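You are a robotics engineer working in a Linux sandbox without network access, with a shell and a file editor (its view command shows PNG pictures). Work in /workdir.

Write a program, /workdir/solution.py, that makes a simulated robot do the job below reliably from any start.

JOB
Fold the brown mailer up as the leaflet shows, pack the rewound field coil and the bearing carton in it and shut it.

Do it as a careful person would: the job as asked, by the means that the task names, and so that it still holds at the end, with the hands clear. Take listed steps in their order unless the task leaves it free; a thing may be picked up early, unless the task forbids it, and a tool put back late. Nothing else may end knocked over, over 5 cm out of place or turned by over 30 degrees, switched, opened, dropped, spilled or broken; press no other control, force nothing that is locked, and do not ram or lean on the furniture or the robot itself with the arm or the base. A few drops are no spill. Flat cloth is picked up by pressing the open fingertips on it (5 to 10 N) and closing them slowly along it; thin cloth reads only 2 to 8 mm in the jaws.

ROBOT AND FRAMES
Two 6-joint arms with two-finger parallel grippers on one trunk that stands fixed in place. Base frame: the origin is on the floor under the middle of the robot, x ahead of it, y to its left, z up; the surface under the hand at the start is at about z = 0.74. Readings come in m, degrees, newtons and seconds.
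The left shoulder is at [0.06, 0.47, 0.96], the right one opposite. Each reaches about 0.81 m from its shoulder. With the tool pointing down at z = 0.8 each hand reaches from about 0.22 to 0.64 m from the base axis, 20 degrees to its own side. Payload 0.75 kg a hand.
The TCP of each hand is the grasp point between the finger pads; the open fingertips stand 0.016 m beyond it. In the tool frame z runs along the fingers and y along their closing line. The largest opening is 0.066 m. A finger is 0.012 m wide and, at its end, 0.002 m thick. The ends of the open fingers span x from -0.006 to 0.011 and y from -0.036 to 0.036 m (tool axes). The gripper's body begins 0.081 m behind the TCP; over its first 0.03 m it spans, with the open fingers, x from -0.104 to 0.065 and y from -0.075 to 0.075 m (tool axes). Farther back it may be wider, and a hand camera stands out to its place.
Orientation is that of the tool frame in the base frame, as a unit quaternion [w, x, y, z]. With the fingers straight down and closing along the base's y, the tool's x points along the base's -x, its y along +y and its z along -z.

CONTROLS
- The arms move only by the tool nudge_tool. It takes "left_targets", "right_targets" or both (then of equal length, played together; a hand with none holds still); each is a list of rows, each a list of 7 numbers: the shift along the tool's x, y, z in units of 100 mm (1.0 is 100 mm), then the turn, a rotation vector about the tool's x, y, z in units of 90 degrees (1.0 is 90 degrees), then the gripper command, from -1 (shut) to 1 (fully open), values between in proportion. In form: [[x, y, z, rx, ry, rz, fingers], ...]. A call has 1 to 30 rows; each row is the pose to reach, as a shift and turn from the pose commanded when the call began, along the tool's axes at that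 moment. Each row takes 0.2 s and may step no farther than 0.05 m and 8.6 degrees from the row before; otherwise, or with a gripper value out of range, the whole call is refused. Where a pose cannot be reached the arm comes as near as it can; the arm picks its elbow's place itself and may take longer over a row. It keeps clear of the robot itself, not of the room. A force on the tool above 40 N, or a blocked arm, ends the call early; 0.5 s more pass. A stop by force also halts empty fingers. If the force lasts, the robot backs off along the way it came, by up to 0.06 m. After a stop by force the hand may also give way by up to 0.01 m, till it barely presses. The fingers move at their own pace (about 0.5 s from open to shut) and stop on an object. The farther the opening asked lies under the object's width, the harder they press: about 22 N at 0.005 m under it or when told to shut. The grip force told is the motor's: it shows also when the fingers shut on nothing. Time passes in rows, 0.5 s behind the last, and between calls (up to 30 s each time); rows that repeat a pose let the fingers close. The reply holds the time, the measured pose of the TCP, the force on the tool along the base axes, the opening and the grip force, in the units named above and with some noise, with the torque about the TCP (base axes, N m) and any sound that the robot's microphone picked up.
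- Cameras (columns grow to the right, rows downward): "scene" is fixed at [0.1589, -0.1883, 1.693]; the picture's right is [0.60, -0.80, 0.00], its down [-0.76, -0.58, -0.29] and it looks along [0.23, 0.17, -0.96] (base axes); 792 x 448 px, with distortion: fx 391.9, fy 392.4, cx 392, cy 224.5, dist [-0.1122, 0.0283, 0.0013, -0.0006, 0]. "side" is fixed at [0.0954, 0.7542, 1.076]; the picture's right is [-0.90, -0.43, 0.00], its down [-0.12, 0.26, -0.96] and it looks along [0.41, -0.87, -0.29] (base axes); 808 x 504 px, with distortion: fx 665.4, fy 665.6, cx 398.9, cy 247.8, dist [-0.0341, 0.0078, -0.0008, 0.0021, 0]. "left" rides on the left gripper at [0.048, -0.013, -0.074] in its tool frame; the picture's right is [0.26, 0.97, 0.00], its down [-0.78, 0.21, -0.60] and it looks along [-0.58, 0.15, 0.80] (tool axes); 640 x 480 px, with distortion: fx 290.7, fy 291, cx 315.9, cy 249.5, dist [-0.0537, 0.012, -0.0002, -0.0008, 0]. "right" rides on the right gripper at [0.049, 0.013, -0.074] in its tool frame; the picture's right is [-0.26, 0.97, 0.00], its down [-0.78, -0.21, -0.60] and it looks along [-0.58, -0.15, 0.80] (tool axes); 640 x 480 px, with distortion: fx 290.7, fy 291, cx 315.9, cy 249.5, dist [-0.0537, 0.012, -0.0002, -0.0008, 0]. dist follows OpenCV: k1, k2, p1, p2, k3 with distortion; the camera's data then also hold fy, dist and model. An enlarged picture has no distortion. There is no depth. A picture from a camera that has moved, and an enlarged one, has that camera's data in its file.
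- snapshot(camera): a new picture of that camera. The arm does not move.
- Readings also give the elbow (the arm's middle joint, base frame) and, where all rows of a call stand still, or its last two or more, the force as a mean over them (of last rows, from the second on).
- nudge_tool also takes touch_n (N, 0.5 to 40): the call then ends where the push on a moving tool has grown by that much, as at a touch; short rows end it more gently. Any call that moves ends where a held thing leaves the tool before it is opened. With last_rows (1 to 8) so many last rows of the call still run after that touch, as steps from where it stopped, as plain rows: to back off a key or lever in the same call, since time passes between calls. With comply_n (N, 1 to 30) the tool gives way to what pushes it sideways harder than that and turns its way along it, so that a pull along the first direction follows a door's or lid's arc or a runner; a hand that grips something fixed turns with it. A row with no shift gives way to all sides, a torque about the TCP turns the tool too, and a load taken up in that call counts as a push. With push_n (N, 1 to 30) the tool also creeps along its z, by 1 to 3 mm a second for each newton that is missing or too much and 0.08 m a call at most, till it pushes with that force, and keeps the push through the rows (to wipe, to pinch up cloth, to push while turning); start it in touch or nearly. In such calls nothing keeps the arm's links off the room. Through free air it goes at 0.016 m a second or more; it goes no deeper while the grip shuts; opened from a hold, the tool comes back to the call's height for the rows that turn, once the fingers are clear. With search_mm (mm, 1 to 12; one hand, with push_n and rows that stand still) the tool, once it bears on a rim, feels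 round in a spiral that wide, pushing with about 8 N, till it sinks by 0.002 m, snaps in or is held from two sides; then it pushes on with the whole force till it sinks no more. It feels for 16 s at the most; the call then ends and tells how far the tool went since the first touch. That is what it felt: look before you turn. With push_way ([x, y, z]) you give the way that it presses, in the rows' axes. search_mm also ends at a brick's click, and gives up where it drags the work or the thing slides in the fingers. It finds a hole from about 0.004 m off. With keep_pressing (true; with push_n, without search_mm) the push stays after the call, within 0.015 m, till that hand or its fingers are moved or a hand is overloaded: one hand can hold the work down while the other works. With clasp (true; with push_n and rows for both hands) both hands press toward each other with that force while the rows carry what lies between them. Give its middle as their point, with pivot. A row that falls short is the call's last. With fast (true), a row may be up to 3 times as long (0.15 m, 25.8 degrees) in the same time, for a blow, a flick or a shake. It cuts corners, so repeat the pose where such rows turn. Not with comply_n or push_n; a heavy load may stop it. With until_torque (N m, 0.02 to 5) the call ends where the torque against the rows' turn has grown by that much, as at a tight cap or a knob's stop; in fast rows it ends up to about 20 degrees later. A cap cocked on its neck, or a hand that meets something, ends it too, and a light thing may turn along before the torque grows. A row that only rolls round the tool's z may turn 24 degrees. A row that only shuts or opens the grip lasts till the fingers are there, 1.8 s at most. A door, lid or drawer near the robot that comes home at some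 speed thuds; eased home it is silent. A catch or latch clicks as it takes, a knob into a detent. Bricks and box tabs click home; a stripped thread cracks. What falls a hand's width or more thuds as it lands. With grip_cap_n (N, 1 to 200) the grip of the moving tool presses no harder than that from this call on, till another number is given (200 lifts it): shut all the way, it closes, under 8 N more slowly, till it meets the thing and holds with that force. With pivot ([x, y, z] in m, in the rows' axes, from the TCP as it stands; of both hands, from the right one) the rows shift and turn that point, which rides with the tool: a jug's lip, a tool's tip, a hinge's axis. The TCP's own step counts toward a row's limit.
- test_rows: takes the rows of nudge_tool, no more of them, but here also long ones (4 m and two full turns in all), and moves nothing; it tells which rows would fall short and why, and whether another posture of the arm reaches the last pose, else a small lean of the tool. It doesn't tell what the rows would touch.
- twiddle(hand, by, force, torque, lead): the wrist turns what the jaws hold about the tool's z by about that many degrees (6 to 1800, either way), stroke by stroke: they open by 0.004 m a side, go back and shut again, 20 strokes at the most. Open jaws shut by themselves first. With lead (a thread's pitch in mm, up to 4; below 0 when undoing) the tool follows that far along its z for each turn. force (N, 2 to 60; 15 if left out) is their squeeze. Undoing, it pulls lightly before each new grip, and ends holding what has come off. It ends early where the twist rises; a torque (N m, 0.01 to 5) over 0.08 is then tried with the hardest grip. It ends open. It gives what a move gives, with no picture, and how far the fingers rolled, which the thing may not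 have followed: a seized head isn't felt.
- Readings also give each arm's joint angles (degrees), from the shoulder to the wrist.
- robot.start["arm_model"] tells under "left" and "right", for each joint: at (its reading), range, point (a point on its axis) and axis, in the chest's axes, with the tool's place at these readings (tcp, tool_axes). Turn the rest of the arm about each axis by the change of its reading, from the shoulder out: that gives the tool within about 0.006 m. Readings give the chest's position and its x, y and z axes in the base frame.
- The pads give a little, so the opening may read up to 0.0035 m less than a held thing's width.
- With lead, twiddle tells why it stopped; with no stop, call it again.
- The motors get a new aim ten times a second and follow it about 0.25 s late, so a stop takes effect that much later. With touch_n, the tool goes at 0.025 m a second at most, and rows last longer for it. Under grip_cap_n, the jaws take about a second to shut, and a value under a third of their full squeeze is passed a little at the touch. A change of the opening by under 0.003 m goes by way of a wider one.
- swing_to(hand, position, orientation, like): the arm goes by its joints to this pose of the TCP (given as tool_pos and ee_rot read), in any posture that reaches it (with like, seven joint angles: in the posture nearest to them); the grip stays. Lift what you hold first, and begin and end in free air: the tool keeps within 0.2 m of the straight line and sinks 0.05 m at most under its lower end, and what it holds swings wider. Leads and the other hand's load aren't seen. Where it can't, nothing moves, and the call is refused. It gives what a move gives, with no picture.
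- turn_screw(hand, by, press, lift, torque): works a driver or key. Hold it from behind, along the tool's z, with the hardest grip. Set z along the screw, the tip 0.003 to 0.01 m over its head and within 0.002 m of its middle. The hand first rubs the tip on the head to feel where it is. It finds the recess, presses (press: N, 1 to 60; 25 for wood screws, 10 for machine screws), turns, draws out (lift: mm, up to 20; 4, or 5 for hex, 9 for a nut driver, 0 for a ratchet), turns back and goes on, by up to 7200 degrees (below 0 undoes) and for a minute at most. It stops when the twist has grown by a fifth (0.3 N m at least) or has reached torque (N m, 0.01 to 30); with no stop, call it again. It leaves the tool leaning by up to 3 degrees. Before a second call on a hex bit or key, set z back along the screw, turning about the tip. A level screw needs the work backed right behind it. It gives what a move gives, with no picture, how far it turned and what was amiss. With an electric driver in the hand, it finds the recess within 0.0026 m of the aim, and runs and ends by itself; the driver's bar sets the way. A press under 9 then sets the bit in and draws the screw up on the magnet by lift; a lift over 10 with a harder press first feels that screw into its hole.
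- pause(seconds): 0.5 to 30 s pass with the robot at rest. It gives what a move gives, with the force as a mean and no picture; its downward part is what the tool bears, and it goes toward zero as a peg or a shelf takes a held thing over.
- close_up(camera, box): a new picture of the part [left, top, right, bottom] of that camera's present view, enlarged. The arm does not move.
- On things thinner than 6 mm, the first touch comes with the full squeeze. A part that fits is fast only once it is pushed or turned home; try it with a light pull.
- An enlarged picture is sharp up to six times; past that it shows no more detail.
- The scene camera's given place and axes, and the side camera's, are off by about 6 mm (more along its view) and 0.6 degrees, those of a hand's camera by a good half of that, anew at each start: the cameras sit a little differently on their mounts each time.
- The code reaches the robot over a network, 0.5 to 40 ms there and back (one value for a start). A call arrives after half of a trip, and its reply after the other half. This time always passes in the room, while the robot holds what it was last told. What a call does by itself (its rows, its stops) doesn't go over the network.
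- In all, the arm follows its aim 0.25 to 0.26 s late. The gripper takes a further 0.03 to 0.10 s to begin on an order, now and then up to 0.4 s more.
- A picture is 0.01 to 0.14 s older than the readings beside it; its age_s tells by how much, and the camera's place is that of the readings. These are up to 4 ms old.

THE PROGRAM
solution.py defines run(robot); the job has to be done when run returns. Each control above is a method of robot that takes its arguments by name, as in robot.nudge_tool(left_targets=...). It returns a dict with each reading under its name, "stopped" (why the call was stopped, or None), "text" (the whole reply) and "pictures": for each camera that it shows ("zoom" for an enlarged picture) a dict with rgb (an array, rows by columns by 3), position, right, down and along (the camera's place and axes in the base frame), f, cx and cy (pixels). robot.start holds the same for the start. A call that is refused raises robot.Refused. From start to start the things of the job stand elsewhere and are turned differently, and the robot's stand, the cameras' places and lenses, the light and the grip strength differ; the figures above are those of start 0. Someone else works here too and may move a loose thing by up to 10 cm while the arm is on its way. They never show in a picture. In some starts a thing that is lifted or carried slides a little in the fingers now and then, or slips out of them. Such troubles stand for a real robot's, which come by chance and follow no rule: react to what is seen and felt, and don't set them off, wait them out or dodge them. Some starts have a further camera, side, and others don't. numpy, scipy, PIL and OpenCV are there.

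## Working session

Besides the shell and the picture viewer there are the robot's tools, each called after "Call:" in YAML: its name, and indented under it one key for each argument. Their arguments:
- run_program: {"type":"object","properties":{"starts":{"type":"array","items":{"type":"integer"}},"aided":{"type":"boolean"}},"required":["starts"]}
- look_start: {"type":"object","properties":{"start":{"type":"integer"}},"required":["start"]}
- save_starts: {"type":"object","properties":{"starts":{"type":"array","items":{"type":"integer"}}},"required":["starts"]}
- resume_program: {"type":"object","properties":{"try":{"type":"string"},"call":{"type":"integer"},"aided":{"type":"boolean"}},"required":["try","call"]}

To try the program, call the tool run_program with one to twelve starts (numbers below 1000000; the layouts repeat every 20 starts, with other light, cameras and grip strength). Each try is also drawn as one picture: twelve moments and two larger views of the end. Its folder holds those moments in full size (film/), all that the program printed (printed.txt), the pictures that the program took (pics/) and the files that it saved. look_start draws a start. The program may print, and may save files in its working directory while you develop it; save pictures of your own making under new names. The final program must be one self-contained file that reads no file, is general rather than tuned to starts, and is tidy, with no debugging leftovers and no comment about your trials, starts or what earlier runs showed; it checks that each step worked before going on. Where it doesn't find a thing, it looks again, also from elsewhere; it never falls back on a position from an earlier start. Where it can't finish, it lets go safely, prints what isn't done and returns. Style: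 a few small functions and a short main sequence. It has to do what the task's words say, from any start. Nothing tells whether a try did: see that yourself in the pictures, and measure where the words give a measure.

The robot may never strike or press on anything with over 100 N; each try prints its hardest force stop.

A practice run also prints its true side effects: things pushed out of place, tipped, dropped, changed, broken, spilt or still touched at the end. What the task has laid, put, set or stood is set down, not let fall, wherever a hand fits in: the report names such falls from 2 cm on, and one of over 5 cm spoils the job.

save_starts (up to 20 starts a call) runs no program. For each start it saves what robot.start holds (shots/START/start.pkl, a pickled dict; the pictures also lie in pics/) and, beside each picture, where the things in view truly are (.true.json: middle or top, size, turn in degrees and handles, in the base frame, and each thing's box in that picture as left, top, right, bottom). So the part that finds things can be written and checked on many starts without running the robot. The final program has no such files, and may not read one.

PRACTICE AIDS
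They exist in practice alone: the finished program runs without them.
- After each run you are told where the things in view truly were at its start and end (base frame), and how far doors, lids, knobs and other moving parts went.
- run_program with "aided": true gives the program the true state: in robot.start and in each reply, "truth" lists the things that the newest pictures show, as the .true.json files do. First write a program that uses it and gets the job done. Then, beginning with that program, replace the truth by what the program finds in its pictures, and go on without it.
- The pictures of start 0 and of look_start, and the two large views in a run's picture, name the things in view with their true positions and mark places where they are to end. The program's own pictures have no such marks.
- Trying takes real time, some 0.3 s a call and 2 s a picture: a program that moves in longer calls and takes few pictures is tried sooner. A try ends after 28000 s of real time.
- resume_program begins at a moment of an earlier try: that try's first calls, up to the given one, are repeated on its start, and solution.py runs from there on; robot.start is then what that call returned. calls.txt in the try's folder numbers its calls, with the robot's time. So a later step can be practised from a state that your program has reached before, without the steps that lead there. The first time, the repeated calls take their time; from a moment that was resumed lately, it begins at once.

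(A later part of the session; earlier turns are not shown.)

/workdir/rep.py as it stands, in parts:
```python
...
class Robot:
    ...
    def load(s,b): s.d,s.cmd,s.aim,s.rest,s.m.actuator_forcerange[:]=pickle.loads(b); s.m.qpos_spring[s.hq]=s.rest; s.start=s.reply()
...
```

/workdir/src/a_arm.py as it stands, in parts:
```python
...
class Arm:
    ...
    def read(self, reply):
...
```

```bash
cd /workdir && cat src/d_ops.py src/y_dev.py src/z_steps.py mk.py
```

```text
# ---------------------------------------------------------------- moves

FRICTION = .5


def home(arm):
    """Beside the mailer, with the hand's camera looking at it."""
    return Pose(np.array([350, 20 + 250 * arm.side, 900.]), about(Z, 90 * arm.side) @ np.diag([1, -1, -1]), OPEN)


def retire(rig, *arms):
    rig.swing({arm: home(arm) for arm in arms})


def back_off(rig, arm, *shifts, grip=None):
    """Stop pressing and go through shifts given for the left side."""
    p, R, g, _ = arm.aim()
    rig.move(arm, *[Pose(p + np.multiply(shift, [1, arm.side, 1]), R, g if grip is None else grip)
                    for shift in ((0, 0, 0), *shifts)], grip_cap_n=200)


def moment(length, angle, rest=0):
    """The moment (N mm) with which a crease resists at an angle."""
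    return .0185 * length * max(min(angle - rest, 7.4 + .43 * angle), 0)


def hold(rig, box, arm, place, roll, lean, pitch=0, force=(0, 0, -14), above=90, grip=0):
    """Press the card on the table with the closed fingertips."""
    def at(height, force=(0, 0, 0)):
        return box.pose(arm, (*place, CARD + 5 * sin(lean) + height), roll, lean, pitch, grip, force=force)
    rig.swing({arm: at(above)})
    rig.move(arm, at(7), free=True)
    rig.move(arm, at(2), at(0, (0, 0, -6)), rest=True)
    rig.press(arm, at(0, force).load)


def drag(rig, box, origin, heading):
    """Slide the blank over the table under the fingertips of both hands."""
    arms, start, turned = (rig.left, rig.right), box.origin, box.heading

    def at(arm, height, press=0):
        return box.pose(arm, (20, 130, CARD + 1 + height), 90, 15, force=-press * Z)
    rig.swing({arm: at(arm, 60) for arm in arms})
    rig.play({arm: arm.line([at(arm, 8)], 30) for arm in arms}, free=True)
    rig.play({arm: arm.line([at(arm, 0, 7)], 4) for arm in arms}, rest=True)
    poses = {arm: [] for arm in arms}
    for t in np.linspace(0, 1, 2 + int(np.linalg.norm(origin - start) / 10 + abs(heading - turned) / 3))[1:]:
        box.origin, box.heading = start + (origin - start) * t, turned + (heading - turned) * t
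        for arm in arms:
            poses[arm].append(at(arm, 0, 7))
    for _ in range(4):
        behind = {arm: (at(arm, 0).place - arm.actual().place) * [1, 1, 0] for arm in arms}
        if max(map(np.linalg.norm, behind.values())) < 3:
            break
        pull = {arm: FRICTION * 7 * way / max(np.linalg.norm(way), 3) + (0 if len(poses[arm]) > 1 else way / 4) for arm, way in behind.items()}
        rig.play({arm: arm.line([p._replace(load=p.load + np.r_[pull[arm], 0, 0, 0]) for p in poses[arm]], 30) for arm in arms})
        poses = {arm: [at(arm, 0, 7)] for arm in arms}
    rig.play({arm: arm.line([at(arm, 0), at(arm, 3), at(arm, 60)], 30) for arm in arms})
    retire(rig, *arms)


def start_front(rig, box):
    """Tip up the flat front wall: one finger stands on its crease, the other bears on its notch.

    The outer finger closes while it hovers just over the table, and is then seated on the table
    to get hold of the whole edge.
    """
    arm = rig.left

    def at(tilt, press=0, height=0, grip=0):
        pose = box.pose(arm, (-48, 0, CARD + height), 90, 0, -tilt, grip or arm.opening, 1, -press * Z)
        couple = moment(180, tilt + 3) if tilt > 0 else -press * 30
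        return pose._replace(grip=grip, load=pose.load + np.r_[0, 0, 0, about(Z, box.heading) @ Y * couple * (press > 0)])
    rig.swing({arm: at(-2.1, 0, 50, OPEN)})
    rig.reach(arm, at(-2.1, 0, 25, OPEN), at(-2.1, 0, 6, OPEN), step=12, within=1.4)
    rig.move(arm, at(-2.1, 10, 3, OPEN), at(-2.1, 10, 0, OPEN), rest=True)
    rig.jaws(arm, 0, grip_cap_n=4)
    rig.move(arm, at(-3.6, 20), rest=True)
    rig.move(arm, at(3, 20), grip_cap_n=12)
    if arm.opening > 45:
        rig.move(arm, *[at(tilt, 15) for tilt in np.linspace(9, 38, 6)])
    if arm.opening > 42:
        loose = at(38, 0, 1, min(arm.opening + 7, OPEN))
        rig.move(arm, loose, loose, grip_cap_n=200)
    back_off(rig, arm, (0, 0, 8), (15, 0, 80))
    retire(rig, arm)


def fold_front(rig, box):
    """Push the front wall up and far over, so that it springs back to upright."""
    left, right, start = rig.left, rig.right, box.folds["front"]
    depth = min(63 * sin(start) - 3.5, 10)

    def at(angle, spring=0, away=(0, 0, 0)):
        along, out = np.array([-cos(angle), 0, sin(angle)]), np.array([-sin(angle), 0, -cos(angle)])
        tip = np.array([-56.5, 30, 1.5]) + 63 * along + 1.5 * out - depth * (Z if angle < 90 else along)
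        slope = np.interp(angle, [10, 45, 90, 150], [25, 15, -20, -65])
        force = np.array([cos(slope), 0, sin(slope)]) * spring / np.interp(angle, [90, 100], [63, 63 - depth]) / sin(angle + slope)
        return box.pose(left, tip + away, 90, np.interp(angle, [30, 100], [10, 22]), 3, OPEN, -1, force)
    hold(rig, box, right, (32, 10), 270, 30, force=(-1, 0, -14))
    rig.swing({left: at(start, 0, (-7, 20, 60))})
    rig.reach(left, at(start, 0, (-7, 0, 15)), at(start, 0, (-7, 0, 0)), step=15, within=1.5)
    for part in np.array_split(np.linspace(start, 147, 28), 7):
        rig.move(left, *[at(a, moment(180, a + 3, start)) for a in part])
    rig.wait(12)
    rig.move(left, *[at(a, moment(180, a, 88)) for a in np.linspace(140, 80, 8)], at(80, 0, (-6, 20, 40)))
    back_off(rig, right, (0, 30, 90))
    retire(rig, left, right)


def pinch_front(rig, box, arm, v, roll, lean):
    """Take the front wall by its top; returns the hand's pose."""
    place, _ = box.spot(arm, (-106, v, 1.5), {"front": box.folds["front"]})
    above, there = (box.pose(arm, place + height * Z, roll, lean, 88 - box.folds["front"], 50) for height in (55, 0))
    rig.swing({arm: above})
    rig.reach(arm, there, within=2.5)
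    rig.jaws(arm, 0)
    if arm.opening < 1.5:
        raise Trouble("the fingers missed the front wall")
    return there._replace(grip=0)


def let_go(rig, arm):
    back_off(rig, arm)
    rig.jaws(arm, 40)
    back_off(rig, arm, (0, 0, 50))


def behind_lid(box, arm, angle, radius, lean, skew, grip, spring=0, away=(0, 0, 0)):
    """The hand lies across the lid's edge, with one fingertip on its outer face."""
    along, out = np.array([cos(angle), 0, sin(angle)]), np.array([sin(angle), 0, -cos(angle)])
    return box.pose(arm, [56.5, 70, 0] + radius * along + away, 180, lean, angle + 3, grip, 1, -out * spring / radius, skew)


def start_back(rig, box):
    """Get a finger under the lid, and push the back wall upright."""
    left, right = rig.left, rig.right

    def at(angle, rest=None, away=(0, 0, 0)):
        lean, skew, grip = (np.interp(angle, [5, 25, 45, 65], row) for row in ([60, 78, 88, 92], [0, 5, 10, 10], [OPEN, OPEN, 46, 46]))
        return behind_lid(box, right, angle, 90, lean, skew, grip, 0 if rest is None else moment(180, angle, rest), away)
    rig.swing({right: at(5, away=(0, 100, 80))}, [right])
    rig.move(right, at(5, away=(0, 80, 20)), free=True)
    held = pinch_front(rig, box, left, -50, 90, 12)
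    rig.move(left, *[box.tipped(held, (51, 224, 0), (-232, 164, 0), a) for a in (6, 13)])
    rig.move(right, at(5, away=(0, 45, 8)), at(5), step=20)
    rig.move(left, *[box.tipped(held, (51, 224, 0), (-232, 164, 0), a) for a in (6, 2)])
    let_go(rig, left)
    hold(rig, box, left, (-18, -30), 0, 15, 12, above=95)
    rig.move(right, *[at(a, 0) for a in np.linspace(10, 104, 20)])
    rig.wait(5)
    rig.move(right, *[at(a, 55) for a in np.linspace(96, 50, 7)], at(50, away=(0, 100, 10)))
    back_off(rig, left, (0, 10, 20), (-10, 110, 100))
    retire(rig, left, right)


def fold_back(rig, box):
    """Push the back wall far over, holding the mailer by its left side, clear of the lid's way."""
    left, right, start = rig.left, rig.right, box.folds["back"]

    def at(angle, rest=None, away=(0, 0, 0)):
        lean, skew = np.interp(angle, [55, 90, 148], [98, 104, 130]), np.interp(angle, [90, 135], [20, 0])
        return behind_lid(box, right, angle, 68, lean, skew, 46, 0 if rest is None else moment(180, angle, rest), away)
    hold(rig, box, left, (0, 180), 270, 20, grip=OPEN)
    rig.swing({right: at(start - 12, away=(0, 110, 50))}, [right])
    rig.move(right, at(start - 12, away=(0, 80, 10)), at(start - 10), free=True)
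    for part in np.array_split(np.linspace(start, 148, 20), 4):
        rig.move(right, *[at(a, start) for a in part])
    rig.wait(12)
    rig.move(right, *[at(a, 88) for a in np.linspace(144, 78, 10)], at(78, away=(0, 100, 15)))
    back_off(rig, left, (0, 0, 90))
    retire(rig, left, right)


def fold_ears(rig, box, arm, holder):
    """Sweep one side's ears far inward, so that they spring back in line with the floor's edge."""
    hold(rig, box, holder, (-15, 25), 0, 15, 12, above=95)
    for wall, way in ("back", 1), ("front", -1):
        start = box.fold(arm, wall + " ear")

        def at(angle, rest=None, away=(0, 0, 0)):
            place, inward = box.spot(arm, (way * 83, 131, -3), {wall + " ear": angle})
            force = 0 if rest is None else moment(58, angle, rest) / 41
            return box.pose(arm, place + away, 90, np.interp(angle, [0, 120], [45, 50 + 5 * way]), force=force * inward,
                            yaw=way * np.interp(angle, [0, 120], [0, 22]))
        if start < 78:
            rig.swing({arm: at(start - 18, away=(0, 45, 70))}, [arm])
            rig.move(arm, at(start - 18, away=(0, 35, 10)), at(start - 16), free=True)
            for part in np.array_split(np.linspace(start, 148, 20), 3):
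                rig.move(arm, *[at(a, start) for a in part])
            rig.wait(10)
            rig.move(arm, *[at(a, 88) for a in np.linspace(140, 72, 7)], at(72, away=(0, 55, 40)))
    back_off(rig, holder, (0, 10, 20), (-10, 110, 100))
    retire(rig, arm, holder)


def on_inner_wall(box, arm, outer, bend, off=0):
    """A spot on the inner wall's outer face, and the force that holds the creases there."""
    place, inward = box.spot(arm, (-12, 210, -off), {"outer": outer, "top": bend, "inner": bend})
    return place, inward * moment(108, bend) / 47


def bear_down(rig, arm, held):
    rig.move(arm, held, rest=True)
    rig.press(arm, np.r_[-12 * Z, 0, 0, 0])


def start_side(rig, box, arm, holder):
    """Tip the mailer, get a finger under one side, and curl that side up."""
    def at(outer, push=1, away=(0, 0, 0)):
        place, force = on_inner_wall(box, arm, outer, np.interp(outer, [0, 45, 75, 90], [0, 12, 30, 50]), 2)
        place = place + np.interp(outer, [22, 55], [1, 0]) * np.array([0, 5, -9]) + away
        return box.pose(arm, place, 0, 42, 3, force=push * force)
    held = pinch_front(rig, box, holder, 50, 270, 25)
    rig.swing({arm: at(22, 0, (0, 40, 50))}, [arm])
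    rig.move(arm, at(22, 0, (0, 40, 0)), free=True)
    tilted = box.tipped(held, (-56, -226 * arm.side, 0), (arm.side, -.5, 0), 9.5)
    rig.move(holder, tilted)
    rig.move(arm, at(22, 0, (0, 8, 0)), step=12)
    bear_down(rig, holder, held)
    for part in np.array_split(np.linspace(24, 90, 18), 3):
        rig.move(arm, *[at(a) for a in part])
    rig.move(arm, *[at(a, 0) for a in np.linspace(84, 42, 7)], at(42, 0, (0, 25, 50)))


def fold_side(rig, box, arm, holder):
    """Roll the inner wall over the ears, and squeeze it against the outer wall till its tabs are home."""
    def at(outer, bend, push=1, away=(0, 0, 0)):
        place, force = on_inner_wall(box, arm, outer, bend)
        grip = min(OPEN, 95 - place[1] + np.interp(bend, [50, 60, 80, 90], [15, 1, 0, -3])) if bend > 50 else OPEN
        force = force if bend < 55 else np.array([0, -2.5, -1.5])
        return box.pose(arm, place + away, 0, np.interp(bend, [30, 70], [10, -4]), 8, grip, 1, push * force)
    rig.swing({arm: at(44, 18, 0, (0, 20, 50))})
    rig.move(arm, at(44, 18, 0, (0, 15, 0)), free=True)
    rig.move(arm, *[at(a, b) for a, b in np.linspace((50, 22), (90, 46), 8)])
    for part in np.array_split(np.linspace(50, 90, 12), 4):
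        rig.move(arm, *[at(90, bend) for bend in part])
    rig.jaws(arm, 0)
    back_off(rig, arm)
    rig.jaws(arm, 30)
    back_off(rig, arm, (0, 0, 80))
    let_go(rig, holder)
    retire(rig, arm, holder)


import pickle, base64, zlib, traceback
LONG={'front':'front wall','back':'back wall','lid':'lid','tuck':'tuck flap','wing':'lid wing','outer':'outer wall','top':'wall top','inner':'inner wall'}
def longname(n):
    if n=='floor': return 'brown mailer'
    w=n.split(' ',1); return 'brown mailer '+(LONG[n] if len(w)==1 else w[0]+' '+LONG.get(w[1],w[1]))
SHORT={n:''.join(w[0] for w in n.split()) if ' ' in n else n[0].upper() for n in PANELS}
class Spy:
    def __init__(s,robot,n=0): s.r=robot; s.n=n; s.start=robot.start; s.Refused=robot.Refused; s.truth={}; s.now={}; s.log=[]; s.note(robot.start); s.rig=None; s.box=None
    def note(s,r):
        s.t=r['t']
        if r.get('truth'): s.now={t['name']:t for t in r['truth']}; s.truth.update(s.now)
    def __getattr__(s,k):
        def call(**kw):
            r=getattr(s.r,k)(**kw); s.n+=1; s.note(r) if 't' in r else None
            s.log.append((s.n,k,kw,{a:b for a,b in r.items() if a!='pictures'}))
            if r.get('stopped') or any('reach' in a for a in r): print('STOP',s.n,r.get('stopped'),[a for a in r if 'reach' in a])
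            if VERBOSE and k in('nudge_tool','pause'):
                out=''
                for arm in (s.rig.left,s.rig.right):
                    if arm.name+'_targets' in kw:
                        arm.read(r); p,R=arm.actual()[:2]; M=about(Z,s.box.heading); tip=M.T@(p+R@TIP-s.box.origin); e=M.T@(p-arm.aim()[0])
                        out+=f" {arm.name[0].upper()}{len(kw[arm.name+'_targets'])} tip({tip[0]:.0f},{tip[1]:.0f},{tip[2]:.1f}) e({e[0]:.1f},{e[1]:.1f},{e[2]:.1f}) op{arm.opening:.1f}"
                st=s.state()
                print(f"{s.n} t{s.t:.0f}{out} | {st if st!=getattr(s,'_',None) else ''}" if False else f"{s.n} t{s.t:.0f}{out} | {s.diff()}")
            return r
        return call
    def items(s):
        d={SHORT[n]:round(s.now[longname(n)]['now']) for n in PANELS if n!='floor' and longname(n) in s.now}
        m=s.now.get('brown mailer')
        if m: d['at']=f"({m['centre'][0]*1000:.0f},{m['centre'][1]*1000:.0f},{m['centre'][2]*1000-741:.0f},h{(m['yaw']+270)%360-180:.0f},t{m['tilt']:.0f})"
        return d
    def state(s): return ' '.join(f'{k}={v}' for k,v in s.items().items() if v!=0)
    def diff(s):
        d=s.items(); old=s.__dict__.setdefault('old',{}); out=' '.join(f'{k}={v}' for k,v in d.items() if old.get(k,0)!=v); old.update(d); return out
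def true_look(rig,box,picture=True):
    spy=rig.robot; seen=dict(spy.now)
    if picture and not hasattr(type(spy.r),'shot'):
        for c in ('right','scene'): spy.snapshot(camera=c); seen.update(spy.now)
    spy.now=seen
    for n in PANELS:
        if n!='floor' and longname(n) in seen: box.folds[n]=float(seen[longname(n)]['now'])
    m=spy.truth['brown mailer']; free=[n for n in ('front','back','left outer','right outer') if longname(n) not in seen]
    x0=np.r_[np.array(m['centre'][:2])*1000,(m['yaw']+270)%360-180,[box.folds[n] for n in free]]
    mid={n:np.r_[(np.min(P[3],0)+np.max(P[3],0))/2,1.5] for n,P in PANELS.items()}
    def res(x):
        box.origin,box.heading=np.r_[x[:2],740],x[2]; box.folds.update(zip(free,x[3:])); F=box.frames()
        return np.concatenate([(F[n][0]@mid[n]+F[n][1]-1000*np.array(seen[longname(n)]['centre']))*(1 if n.split()[-1] in('floor','front','back','outer','top','inner') else .4) for n in PANELS if longname(n) in seen]+[(x-x0)*([.3,.3,1]+[.01]*len(free))])
    res(least_squares(res,x0,loss='soft_l1').x)
    if free and VERBOSE and not hasattr(type(spy.r),'shot'): print('inferred',{n:round(box.folds[n]) for n in free})
def dump(rig,box,name):
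    state=dict(n=rig.robot.n,box=box.__dict__,left=rig.left.__dict__,right=rig.right.__dict__,truth=rig.robot.truth,now=rig.robot.now,rig={k:v for k,v in rig.__dict__.items() if k not in('robot','reply','left','right')})
    return pickle.dumps(state)
def revive(robot,blob):
    spy=Spy(robot); rig=Rig(spy); box=Mailer((0,0,740),0); spy.rig,spy.box=rig,box
    if blob:
        st=pickle.loads(blob); spy.n=st['n']; spy.truth=st['truth']; spy.now=st['now']; box.__dict__.update(st['box']); rig.left.__dict__.update(st['left']); rig.right.__dict__.update(st['right']); rig.__dict__.update(st['rig'])
    return rig,box
VERBOSE=1

SIDE={}
def zoom(rig,box,cam,P,r):
    if hasattr(type(rig.robot.r),'shot'): return
    if cam not in SIDE: SIDE[cam]=rig.robot.snapshot(camera=cam)['pictures'][cam]
    c=SIDE[cam]; X=box.origin+about(Z,box.heading)@np.array(P,float)-1000*np.array(c['position']); z=X@c['along']; x=X@c['right']/z*c['f']+c['cx']; y=X@c['down']/z*c['f']+c['cy']; k=r*c['f']/z
    H,W=c['rgb'].shape[:2]; rig.robot.close_up(camera=cam,box=[int(max(0,x-k*W/H)),int(max(0,y-k)),int(min(W,x+k*W/H)),int(min(H,y+k))])
def warm(rig,box):
    if not hasattr(type(rig.robot.r),'shot'): rig.left.offset=rad([-1.6,0.51,-0.66,3.6,-0.21,1.78]); rig.right.offset=rad([-0.11,-0.13,0.37,0.46,-0.49,-2.74])
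    if box.folds['back']==0 and hasattr(type(rig.robot.r),'shot'): rig.swing({rig.left:rig.left.aim()._replace(place=np.array([300,270,1040.]))})
    retire(rig,rig.left,rig.right)
    for d in ([60,-60,-50],[-30,-30,30],[0,0,0]): rig.swing({a:home(a)._replace(place=home(a).place+np.multiply(d,[1,a.side,1])) for a in (rig.left,rig.right)})
look=true_look
def s_drag(rig,box): look(rig,box); drag(rig,box,np.array([337,45,740.]),0)
def step(f,*a): return lambda rig,box:(look(rig,box),f(rig,box,*a))
def until(f,done,*a,n=4):
    def go(rig,box):
        for _ in range(n):
            look(rig,box)
            if done(box): return
            f(rig,box,*a)
        raise Trouble('not done')
    return go
STEPS=[('warm',warm),('drag',s_drag),('drag2',s_drag),('front',until(start_front,lambda b:b.folds['front']>6)),('front2',until(fold_front,lambda b:b.folds['front']>70,n=2)),('back',until(start_back,lambda b:b.folds['back']>40,n=2)),('back2',until(fold_back,lambda b:b.folds['back']>75,n=2))]

def sided(f,side): return lambda rig,box:(look(rig,box),f(rig,box,*(rig.left,rig.right)[::side]))
STEPS+=[('earsL',sided(fold_ears,1)),('earsR',sided(fold_ears,-1)),('curlL',sided(start_side,1)),('sideL',sided(fold_side,1)),('curlR',sided(start_side,-1)),('sideR',sided(fold_side,-1))]
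"""python3 mk.py first last [try]: dev build; with try, embed that try's checkpoint before `first`"""
import sys,glob,pickle,base64,zlib,os
src=''.join(open(f).read() for f in sorted(glob.glob('/workdir/src/*.py')) if 'x_main' not in f)
G={}; exec(src,G); names=[n for n,_ in G['STEPS']]; a,b=names.index(sys.argv[1]),names.index(sys.argv[2]); blob=None
if len(sys.argv)>3:
    d=glob.glob(f'/workdir/runs/{sys.argv[3]}*')[0]; blob=open(f'{d}/ck_{(sys.argv+[names[a-1]])[4]}.pkl','rb').read(); print('resume',os.path.basename(d),'call',pickle.loads(blob)['n'])
src+=f'''
BLOB={base64.b64encode(zlib.compress(blob)) if blob else None!r}
def run(robot):
    rig,box=revive(robot,BLOB and zlib.decompress(base64.b64decode(BLOB))); rig.robot.diff()
    try:
        for n,f in STEPS[{a}:{b+1}]:
            f(rig,box); print('==',n,rig.robot.n,rig.robot.state()); open(f'ck_{{n}}.pkl','wb').write(dump(rig,box,n))
    except Exception: print(traceback.format_exc(limit=-3))
    pickle.dump(rig.robot.log,open('log.pkl','wb'))
    print('\\n'*PAD)
PAD=0
'''
open('/workdir/solution.py','w').write(src)
```

View /workdir/start0/pics/000_scene.png

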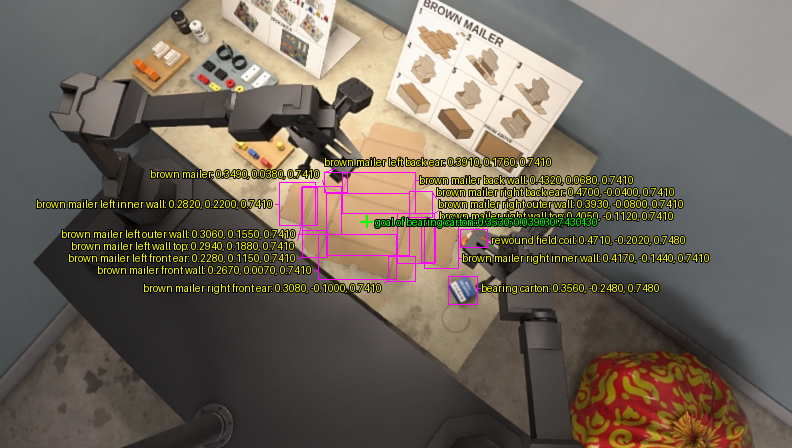

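```bash
cd /workdir && python3 mk.py earsL earsR 029
```

```text
resume 029_start0 call 95
```

Call:
resume_program:
  try: "029_start0"
  call: 95
  aided: true

```text
start 0: the program ran to its end; ended at 310 s after 44 calls; force stops 0; side effects: none; picture: runs/030_start0/film.png
truly, at the start (base frame, m): brown mailer middle [0.349, 0.038, 0.741], turned -70.0 degrees; rewound field coil middle [0.471, -0.202, 0.748], turned -18.0 degrees; brown mailer inside top [0.353, 0.039, 0.743], turned -70.0 degrees; bearing carton middle [0.356, -0.248, 0.748], turned -115.0 degrees; brown mailer right inner wall middle [0.417, -0.144, 0.741], turned to 0.0 degrees (shut 90.0, open 0.0); brown mailer right wall top middle [0.405, -0.112, 0.741], turned to 0.0 degrees (shut 90.0, open 0.0); brown mailer right front ear middle [0.308, -0.1, 0.741], turned to -0.0 degrees (shut 90.0, open 0.0); brown mailer right outer wall middle [0.393, -0.08, 0.741], turned to -0.0 degrees (shut 90.0, open 0.0); brown mailer left outer wall middle [0.306, 0.155, 0.741], turned to -0.0 degrees (shut 90.0, open 0.0); brown mailer left back ear middle [0.391, 0.176, 0.741], turned to 0.0 degrees (shut 90.0, open 0.0); brown mailer left wall top middle [0.294, 0.188, 0.741], turned to 0.0 degrees (shut 90.0, open 0.0); brown mailer back wall middle [0.432, 0.068, 0.741], turned to -0.0 degrees (shut 90.0, open 0.0); brown mailer left front ear middle [0.228, 0.115, 0.741], turned to -0.0 degrees (shut 90.0, open 0.0); brown mailer front wall middle [0.267, 0.007, 0.741], turned to 0.0 degrees (shut 90.0, open 0.0); brown mailer left inner wall middle [0.282, 0.22, 0.741], turned to 0.0 degrees (shut 90.0, open 0.0); brown mailer right back ear middle [0.47, -0.04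, 0.741], turned to 0.0 degrees (shut 90.0, open 0.0)
truly, at the end (base frame, m): brown mailer middle [0.343, 0.047, 0.741], turned -88.0 degrees; rewound field coil middle [0.471, -0.202, 0.748], turned -18.0 degrees; brown mailer inside top [0.347, 0.047, 0.743], turned -88.0 degrees; bearing carton middle [0.356, -0.248, 0.748], turned -115.0 degrees; brown mailer left lid wing middle [0.436, 0.155, 0.853], turned to 1.1 degrees (shut 90.0, open 0.0); yellow pilot lamp middle [0.37, 0.351, 0.763], turned -90.0 degrees; red link plug middle [0.31, 0.349, 0.762], turned -90.0 degrees; brown mailer left inner wall middle [0.338, 0.241, 0.742], turned to 0.3 degrees (shut 90.0, open 0.0); brown mailer left wall top middle [0.339, 0.207, 0.742], turned to -0.4 degrees (shut 90.0, open 0.0); brown mailer right inner wall middle [0.349, -0.147, 0.742], turned to -0.0 degrees (shut 90.0, open 0.0); brown mailer left back ear middle [0.384, 0.14, 0.778], turned to 86.7 degrees (shut 90.0, open 0.0); red pilot lamp middle [0.37, 0.395, 0.763], turned -90.0 degrees; brown mailer left outer wall middle [0.34, 0.172, 0.742], turned to 0.2 degrees (shut 90.0, open 0.0); blue link plug middle [0.31, 0.395, 0.762], turned -90.0 degrees; brown mailer left front ear middle [0.3, 0.134, 0.778], turned to 93.7 degrees (shut 90.0, open 0.0); lamp block middle [0.34, 0.395, 0.747], turned -90.0 degrees
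truly, parts that move: brown mailer right inner wall turns from 90 (shut) to 0 (open) degrees: 0 at the start, 0 to 0 on the way, -0 at the end; brown mailer right wall top turns from 90 (shut) to 0 (open) degrees: 0 at the start, 0 to 0.5 on the way, 0.3 at the end; brown mailer right front ear turns from 90 (shut) to 0 (open) degrees: -0 at the start, -21.4 to 156.5 on the way, 93.2 at the end; brown mailer right outer wall turns from 90 (shut) to 0 (open) degrees: -0 at the start, -0 to 0.5 on the way, 0 at the end; brown mailer left outer wall turns from 90 (shut) to 0 (open) degrees: -0 at the start, -0 to 1.3 on the way, 0.2 at the end; brown mailer left back ear turns from 90 (shut) to 0 (open) degrees: 0 at the start, -6.7 to 146.2 on the way, 86.7 at the end; brown mailer left wall top turns from 90 (shut) to 0 (open) degrees: 0 at the start, -0.5 to 1 on the way, -0.4 at the end; brown mailer back wall turns from 90 (shut) to 0 (open) degrees: -0 at the start, -0 to 139.2 on the way, 70.3 at the end
 t198 R3 tip(-16,-26,4.9) e(-1.1,-1.3,0.6) op0.1 | at=(338,39,0,h1,t0)
101 t198 R1 tip(-16,-26,4.8) e(-1.2,-1.3,0.6) op0.1 | 
102 t203 L21 tip(76,171,94.9) e(-2.6,-1.6,0.3) op0.0 | 
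103 t205 L4 tip(77,128,24.8) e(-0.6,-0.0,0.1) op0.0 | lbe=2
104 t206 L7 tip(36,122,30.6) e(0.4,-0.0,-1.4) op0.0 | B=91 lbe=41
105 t208 L7 tip(21,87,36.0) e(0.8,0.1,1.3) op0.0 | B=88 lbe=101
106 t210 L6 tip(40,58,33.5) e(3.6,0.9,1.4) op0.0 | B=76 lbe=145
107 t221 | B=74 lbe=146
108 t223 L9 tip(26,160,73.8) e(1.5,-1.6,-0.3) op0.0 | lbe=87
109 t224 L4 tip(-84,169,96.0) e(1.5,1.4,2.0) op0.0 | 
110 t226 L4 tip(-84,122,22.0) e(1.0,-0.9,-2.0) op0.0 | lfe=-11
111 t228 L7 tip(-42,124,30.4) e(-2.0,-1.2,-0.4) op0.0 | F=84 lfe=36
112 t230 L7 tip(-20,88,34.4) e(-0.7,-1.1,0.5) op0.0 | lfe=99
113 t232 L6 tip(-42,54,31.4) e(-6.2,-3.2,-0.1) op0.0 | F=74 lfe=157
114 t242 | lfe=158
115 t244 L9 tip(-23,159,73.7) e(0.6,-3.3,0.4) op0.0 | lfe=94
116 t246 R6 tip(-25,-134,103.7) e(-0.0,0.7,-0.6) op0.1 | 
117 t251 L21 tip(13,233,144.4) e(-1.5,0.2,-0.3) op65.9 R21 tip(16,-272,144.2) e(0.2,0.3,-0.5) op65.9 | 
== earsL 117 lbe=87 lw=1 rw=1 at=(338,39,0,h1,t0)
inferred {'front': 81, 'back': -286, 'right outer': 0}
120 t254 L14 tip(-14,26,100.5) e(0.8,1.2,1.1) op0.0 | 
121 t256 L4 tip(-13,25,11.8) e(1.7,-0.2,0.5) op0.0 | 
122 t257 L3 tip(-15,26,4.8) e(0.5,1.4,0.5) op0.0 | 
123 t258 L1 tip(-14,27,4.7) e(0.7,1.6,0.4) op0.0 | 
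124 t262 R21 tip(81,-173,93.2) e(-0.1,-0.6,1.2) op0.0 | 
125 t264 R4 tip(79,-127,23.3) e(-0.9,0.5,0.9) op0.0 | rbe=2
126 t266 R7 tip(39,-123,31.9) e(0.0,-1.0,-2.2) op0.0 | B=87 rbe=38
127 t268 R7 tip(25,-88,38.5) e(0.9,-0.8,0.1) op0.0 | B=84 rbe=102
128 t269 R6 tip(44,-60,34.5) e(4.4,-2.4,0.4) op0.0 | B=72 rbe=151
129 t280 | B=70 rbe=152
130 t282 R9 tip(27,-161,75.6) e(-0.6,0.8,-1.7) op0.0 | rbe=90
131 t284 R4 tip(-86,-167,95.1) e(-0.5,0.4,1.2) op0.0 | at=(337,39,0,h1,t0)
132 t285 R4 tip(-88,-128,21.3) e(-2.8,-4.4,-2.7) op0.0 | F=75 L=0 rfe=-21 at=(343,47,0,h2,t0)
133 t287 R7 tip(-37,-125,30.8) e(2.5,0.0,-0.1) op0.0 | F=81 rfe=31 at=(344,48,0,h2,t0)
134 t289 R7 tip(-20,-87,35.9) e(-0.1,2.9,2.0) op0.0 | F=80 rfe=91
135 t291 R6 tip(-41,-54,31.6) e(-5.6,3.4,0.1) op0.0 | F=73 rfe=154
136 t301 | rfe=156 at=(343,47,0,h2,t0)
137 t304 R9 tip(-21,-161,72.9) e(2.0,1.4,-0.4) op0.0 | rfe=93
138 t305 L6 tip(-22,134,103.2) e(1.6,-1.4,-1.1) op0.0 | 
139 t310 L21 tip(15,235,143.2) e(-0.4,1.2,-1.6) op65.8 R21 tip(8,-271,144.2) e(0.8,0.3,-0.5) op66.1 | 
== earsR 139 lfe=94 lbe=87 lw=1 at=(343,47,0,h2,t0)
```

View /workdir/runs/030_start0/film.png

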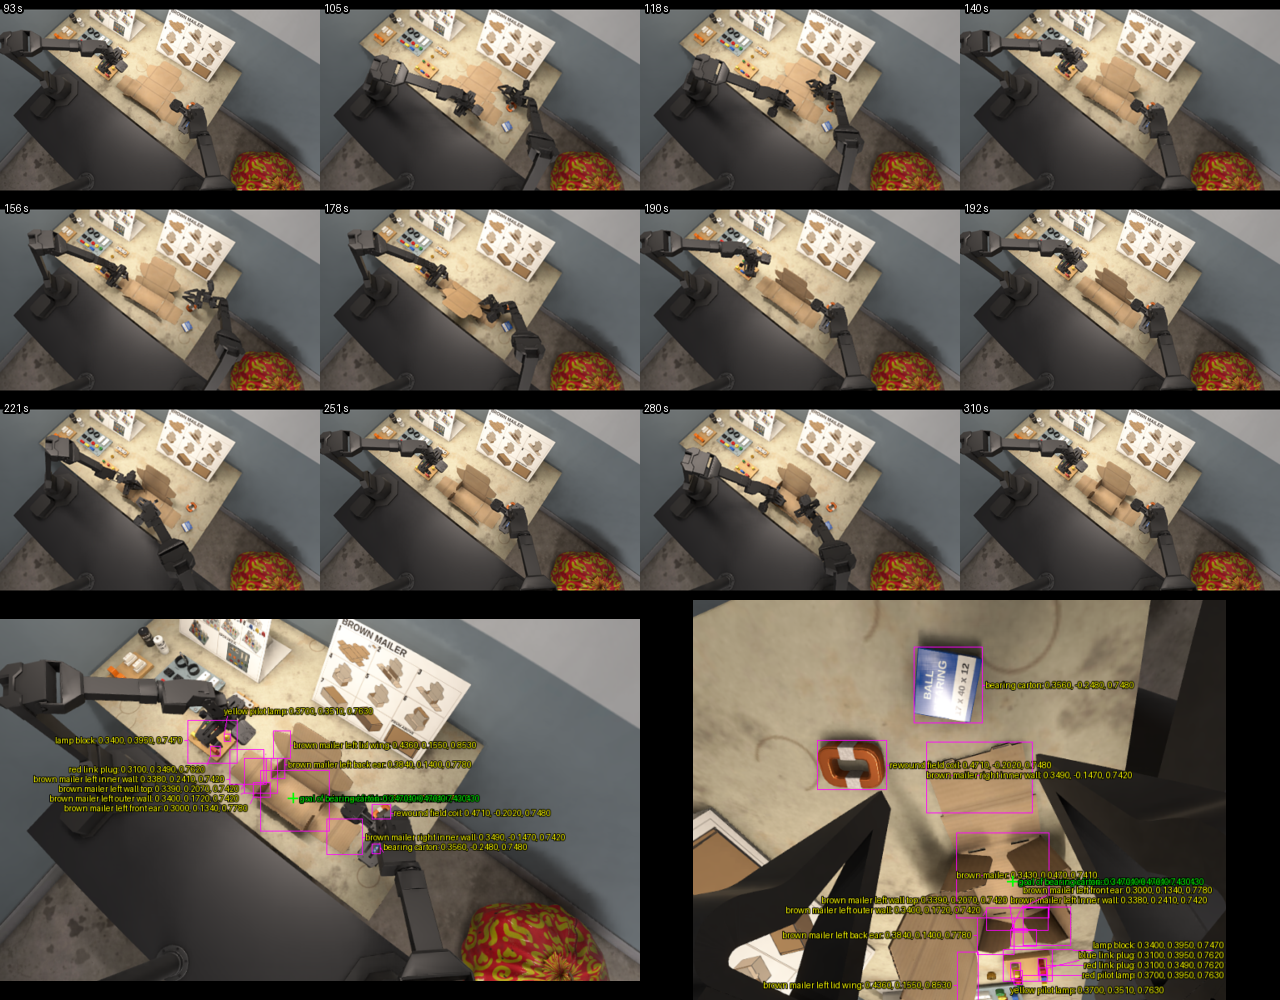

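```bash
cd /workdir && head -12 runs/030_start0/printed.txt && python3 - <<'E'
import pickle,numpy as np
L=pickle.load(open('runs/030_start0/log.pkl','rb'))
G={}; exec(open('src/a_arm.py').read()+open('src/b_box.py').read(),G)
for n,k,kw,r in L:
    T={t['name'][13:]:t for t in r.get('truth',[]) if t['name'].startswith('brown')}
    out=''
    for w in ('front wall','back wall','lid'):
        out+=f" {w}={T[w]['now']:.1f}" if w in T else ' -'
    for w in ('left back ear','right back ear','left front ear','right front ear','left lid wing','right lid wing'):
        if w in T: out+=f" {w[0]}{w.split()[1][0]}:{np.round(np.array(T[w]['centre'])*1000).astype(int)}"
    print(n,k,r.get('t'),out)
E
```

```text
inferred {'front': 81, 'back': -280, 'right outer': 0}
98 t195 R14 tip(-14,-24,100.4) e(0.5,0.8,1.1) op0.1 | F=83 B=81 L=1 rfe=-14 rbe=-1 rw=1 at=(338,38,1,h1,t0)
99 t196 R4 tip(-14,-25,12.5) e(0.5,-0.5,1.2) op0.1 | 
100 t198 R3 tip(-16,-26,4.9) e(-1.1,-1.3,0.6) op0.1 | at=(338,39,0,h1,t0)
101 t198 R1 tip(-16,-26,4.8) e(-1.2,-1.3,0.6) op0.1 | 
102 t203 L21 tip(76,171,94.9) e(-2.6,-1.6,0.3) op0.0 | 
103 t205 L4 tip(77,128,24.8) e(-0.6,-0.0,0.1) op0.0 | lbe=2
104 t206 L7 tip(36,122,30.6) e(0.4,-0.0,-1.4) op0.0 | B=91 lbe=41
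105 t208 L7 tip(21,87,36.0) e(0.8,0.1,1.3) op0.0 | B=88 lbe=101
106 t210 L6 tip(40,58,33.5) e(3.6,0.9,1.4) op0.0 | B=76 lbe=145
107 t221 | B=74 lbe=146
108 t223 L9 tip(26,160,73.8) e(1.5,-1.6,-0.3) op0.0 | lbe=87
96 snapshot None  - - - lb:[398 154 771] lf:[269 151 771] ll:[410 145 858] rl:[414 -66 858]
97 snapshot None  - - - lb:[398 154 771] lf:[269 151 771] ll:[410 145 858] rl:[414 -66 858]
98 nudge_tool 195.0  front wall=82.7 back wall=80.7 lid=0.8 rb:[402 -76 771] rf:[273 -77 771] ll:[410 145 858] rl:[414 -66 858]
99 nudge_tool 196.4  front wall=82.7 back wall=80.7 lid=0.8 rb:[402 -76 771] lf:[269 151 771] rf:[273 -77 771] ll:[410 145 858] rl:[414 -66 858]
100 nudge_tool 197.5  front wall=82.7 back wall=80.6 lid=0.8 rb:[402 -75 771] lf:[270 152 771] rf:[274 -77 771] ll:[411 145 858] rl:[414 -65 858]
101 nudge_tool 198.2  front wall=82.7 back wall=80.6 lid=0.8 rb:[402 -75 771] lf:[270 152 771] rf:[274 -77 771] ll:[411 145 858] rl:[414 -65 858]
102 nudge_tool 203.2  front wall=82.7 back wall=80.6 lid=0.8 lb:[398 155 771] rb:[402 -75 771] rf:[274 -77 771] ll:[411 145 858]
103 nudge_tool 204.6  front wall=82.7 back wall=80.7 - lb:[396 155 771] rb:[402 -75 771] lf:[270 152 771] rf:[274 -77 771] ll:[411 145 858]
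104 nudge_tool 206.5  front wall=82.7 back wall=91.4 lid=0.8 lb:[375 148 771] rb:[396 -75 772] lf:[270 152 771] rf:[274 -77 771] ll:[388 145 860]
105 nudge_tool 208.5  front wall=82.7 back wall=87.5 lid=0.8 lb:[370 124 773] rb:[398 -75 772] lf:[270 152 771] rf:[274 -77 771] ll:[396 145 860]
106 nudge_tool 210.3  front wall=82.7 back wall=76.1 lid=0.7 lb:[387 109 774] rb:[404 -75 771] lf:[270 152 771] rf:[274 -77 771] ll:[420 145 857]
107 pause 220.8  front wall=82.7 back wall=74.1 lid=0.7 lb:[388 108 774] rb:[405 -75 770] lf:[270 152 771] rf:[274 -77 771] ll:[424 145 856]
108 nudge_tool 223.2  front wall=82.7 back wall=74.0 - lb:[377 130 777] rb:[405 -75 770] lf:[270 152 771] rf:[274 -77 771] ll:[424 145 855]
109 nudge_tool 224.5  front wall=82.7 back wall=74.0 lid=0.7 lb:[377 130 777] rb:[405 -75 770] lf:[270 152 771] rf:[274 -77 771]
110 nudge_tool 225.8  front wall=82.7 back wall=74.0 lid=0.7 lb:[377 130 777] rb:[405 -75 770] lf:[271 152 771] rf:[274 -77 771]
111 nudge_tool 227.8  front wall=83.6 back wall=74.0 lid=0.7 lb:[377 130 777] rb:[405 -75 770] lf:[291 148 773] rf:[274 -77 771]
112 nudge_tool 229.8  front wall=83.5 back wall=74.0 - lb:[377 130 777] rb:[405 -75 770] lf:[301 124 774] rf:[274 -77 771] ll:[424 145 855]
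113 nudge_tool 231.5  front wall=74.5 back wall=74.0 lid=0.7 lb:[377 130 777] rb:[405 -75 770] lf:[282 104 773] rf:[269 -77 769]
114 pause 242.0  front wall=74.4 back wall=74.0 lid=0.7 lb:[377 130 777] rb:[405 -75 770] lf:[281 104 773] rf:[269 -77 769]
115 nudge_tool 244.4  front wall=74.5 back wall=74.0 - lb:[377 130 777] rb:[405 -75 770] lf:[296 126 777] rf:[269 -77 769] ll:[424 145 855]
116 nudge_tool 246.1  - - - lb:[377 130 777] rb:[405 -75 770] lf:[296 126 777] rf:[269 -77 769] ll:[424 145 855] rl:[428 -65 856]
117 nudge_tool 250.9  - - - lb:[377 130 777] ll:[424 145 855] rl:[428 -65 856]
118 snapshot None  - - - lb:[377 130 777] ll:[424 145 855] rl:[428 -65 856]
119 snapshot None  - - - lb:[377 130 777] ll:[424 145 855] rl:[428 -65 856]
120 nudge_tool 254.4  front wall=74.5 back wall=74.0 lid=0.7 lb:[377 130 777] lf:[296 126 777] rf:[269 -77 769] ll:[424 145 855] rl:[428 -65 856]
121 nudge_tool 255.8  front wall=74.5 back wall=74.0 lid=0.7 lb:[377 130 777] rb:[405 -75 770] lf:[296 126 777] rf:[269 -77 769] ll:[424 145 855]
122 nudge_tool 256.9  front wall=74.5 back wall=74.0 lid=0.7 lb:[377 131 777] rb:[405 -75 770] lf:[296 126 777] rf:[269 -77 769] ll:[424 145 855]
123 nudge_tool 257.7  front wall=74.5 back wall=74.0 lid=0.7 lb:[377 131 777] rb:[405 -75 770] lf:[296 126 777] rf:[269 -77 769] ll:[424 145 855]
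124 nudge_tool 262.4  front wall=74.5 back wall=74.0 lid=0.7 lb:[377 131 777] rb:[405 -75 770] lf:[296 126 777] rl:[428 -65 856]
125 nudge_tool 263.8  front wall=74.5 back wall=74.2 lid=0.6 lb:[377 131 777] rb:[404 -75 771] lf:[296 126 777] rl:[427 -65 856]
126 nudge_tool 265.7  front wall=74.5 back wall=86.7 - lb:[369 131 773] rb:[382 -70 772] lf:[296 126 777] rf:[269 -76 769] rl:[402 -65 860]
127 nudge_tool 267.7  front wall=74.5 back wall=84.4 lid=0.6 lb:[371 131 774] rb:[374 -45 774] lf:[296 126 777] rf:[269 -76 769] rl:[406 -65 859]
128 nudge_tool 269.4  front wall=74.5 back wall=71.9 lid=0.6 lb:[378 131 778] rb:[393 -28 774] lf:[296 126 777] rf:[269 -76 769] rl:[432 -65 854]
129 pause 279.9  front wall=74.5 back wall=70.0 lid=0.6 lb:[379 131 778] rb:[394 -28 774] lf:[296 127 777] rf:[269 -76 769] rl:[435 -64 853]
130 nudge_tool 282.3  front wall=74.5 back wall=70.0 - lb:[379 131 778] rb:[382 -50 778] lf:[296 127 777] rf:[269 -76 769] rl:[435 -64 853]
131 nudge_tool 283.6  front wall=74.5 back wall=70.0 lid=0.6 lb:[379 131 778] rb:[382 -50 778] lf:[296 127 777] rf:[269 -76 769]
132 nudge_tool 285.0  front wall=74.7 back wall=70.3 lid=-0.0 lb:[384 140 778] rb:[389 -42 778] lf:[301 134 777] rf:[273 -68 768]
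133 nudge_tool 286.9  front wall=81.2 back wall=70.3 lid=-0.0 lb:[384 140 778] rb:[389 -41 778] lf:[305 135 775] rf:[298 -65 773]
134 nudge_tool 288.9  front wall=80.4 back wall=70.3 - lb:[384 140 778] rb:[389 -41 778] lf:[304 135 775] rf:[309 -43 775] rl:[442 -55 853]
135 nudge_tool 290.6  front wall=73.3 back wall=70.3 lid=-0.0 lb:[384 140 778] rb:[389 -41 778] lf:[300 135 778] rf:[291 -21 774]
136 pause 301.2  front wall=73.2 back wall=70.3 lid=-0.0 lb:[384 140 778] rb:[389 -41 778] lf:[300 135 778] rf:[290 -21 773]
137 nudge_tool 303.5  front wall=73.4 back wall=70.3 - lb:[384 140 778] rb:[389 -41 778] lf:[300 135 778] rf:[305 -42 778] rl:[442 -55 853]
138 nudge_tool 305.3  - - - lb:[384 140 778] rb:[389 -41 778] lf:[300 134 778] rf:[305 -42 778] ll:[436 155 853] rl:[442 -55 853]
139 nudge_tool 310.1  - - - lb:[384 140 778] lf:[300 134 778] ll:[436 155 853]
```

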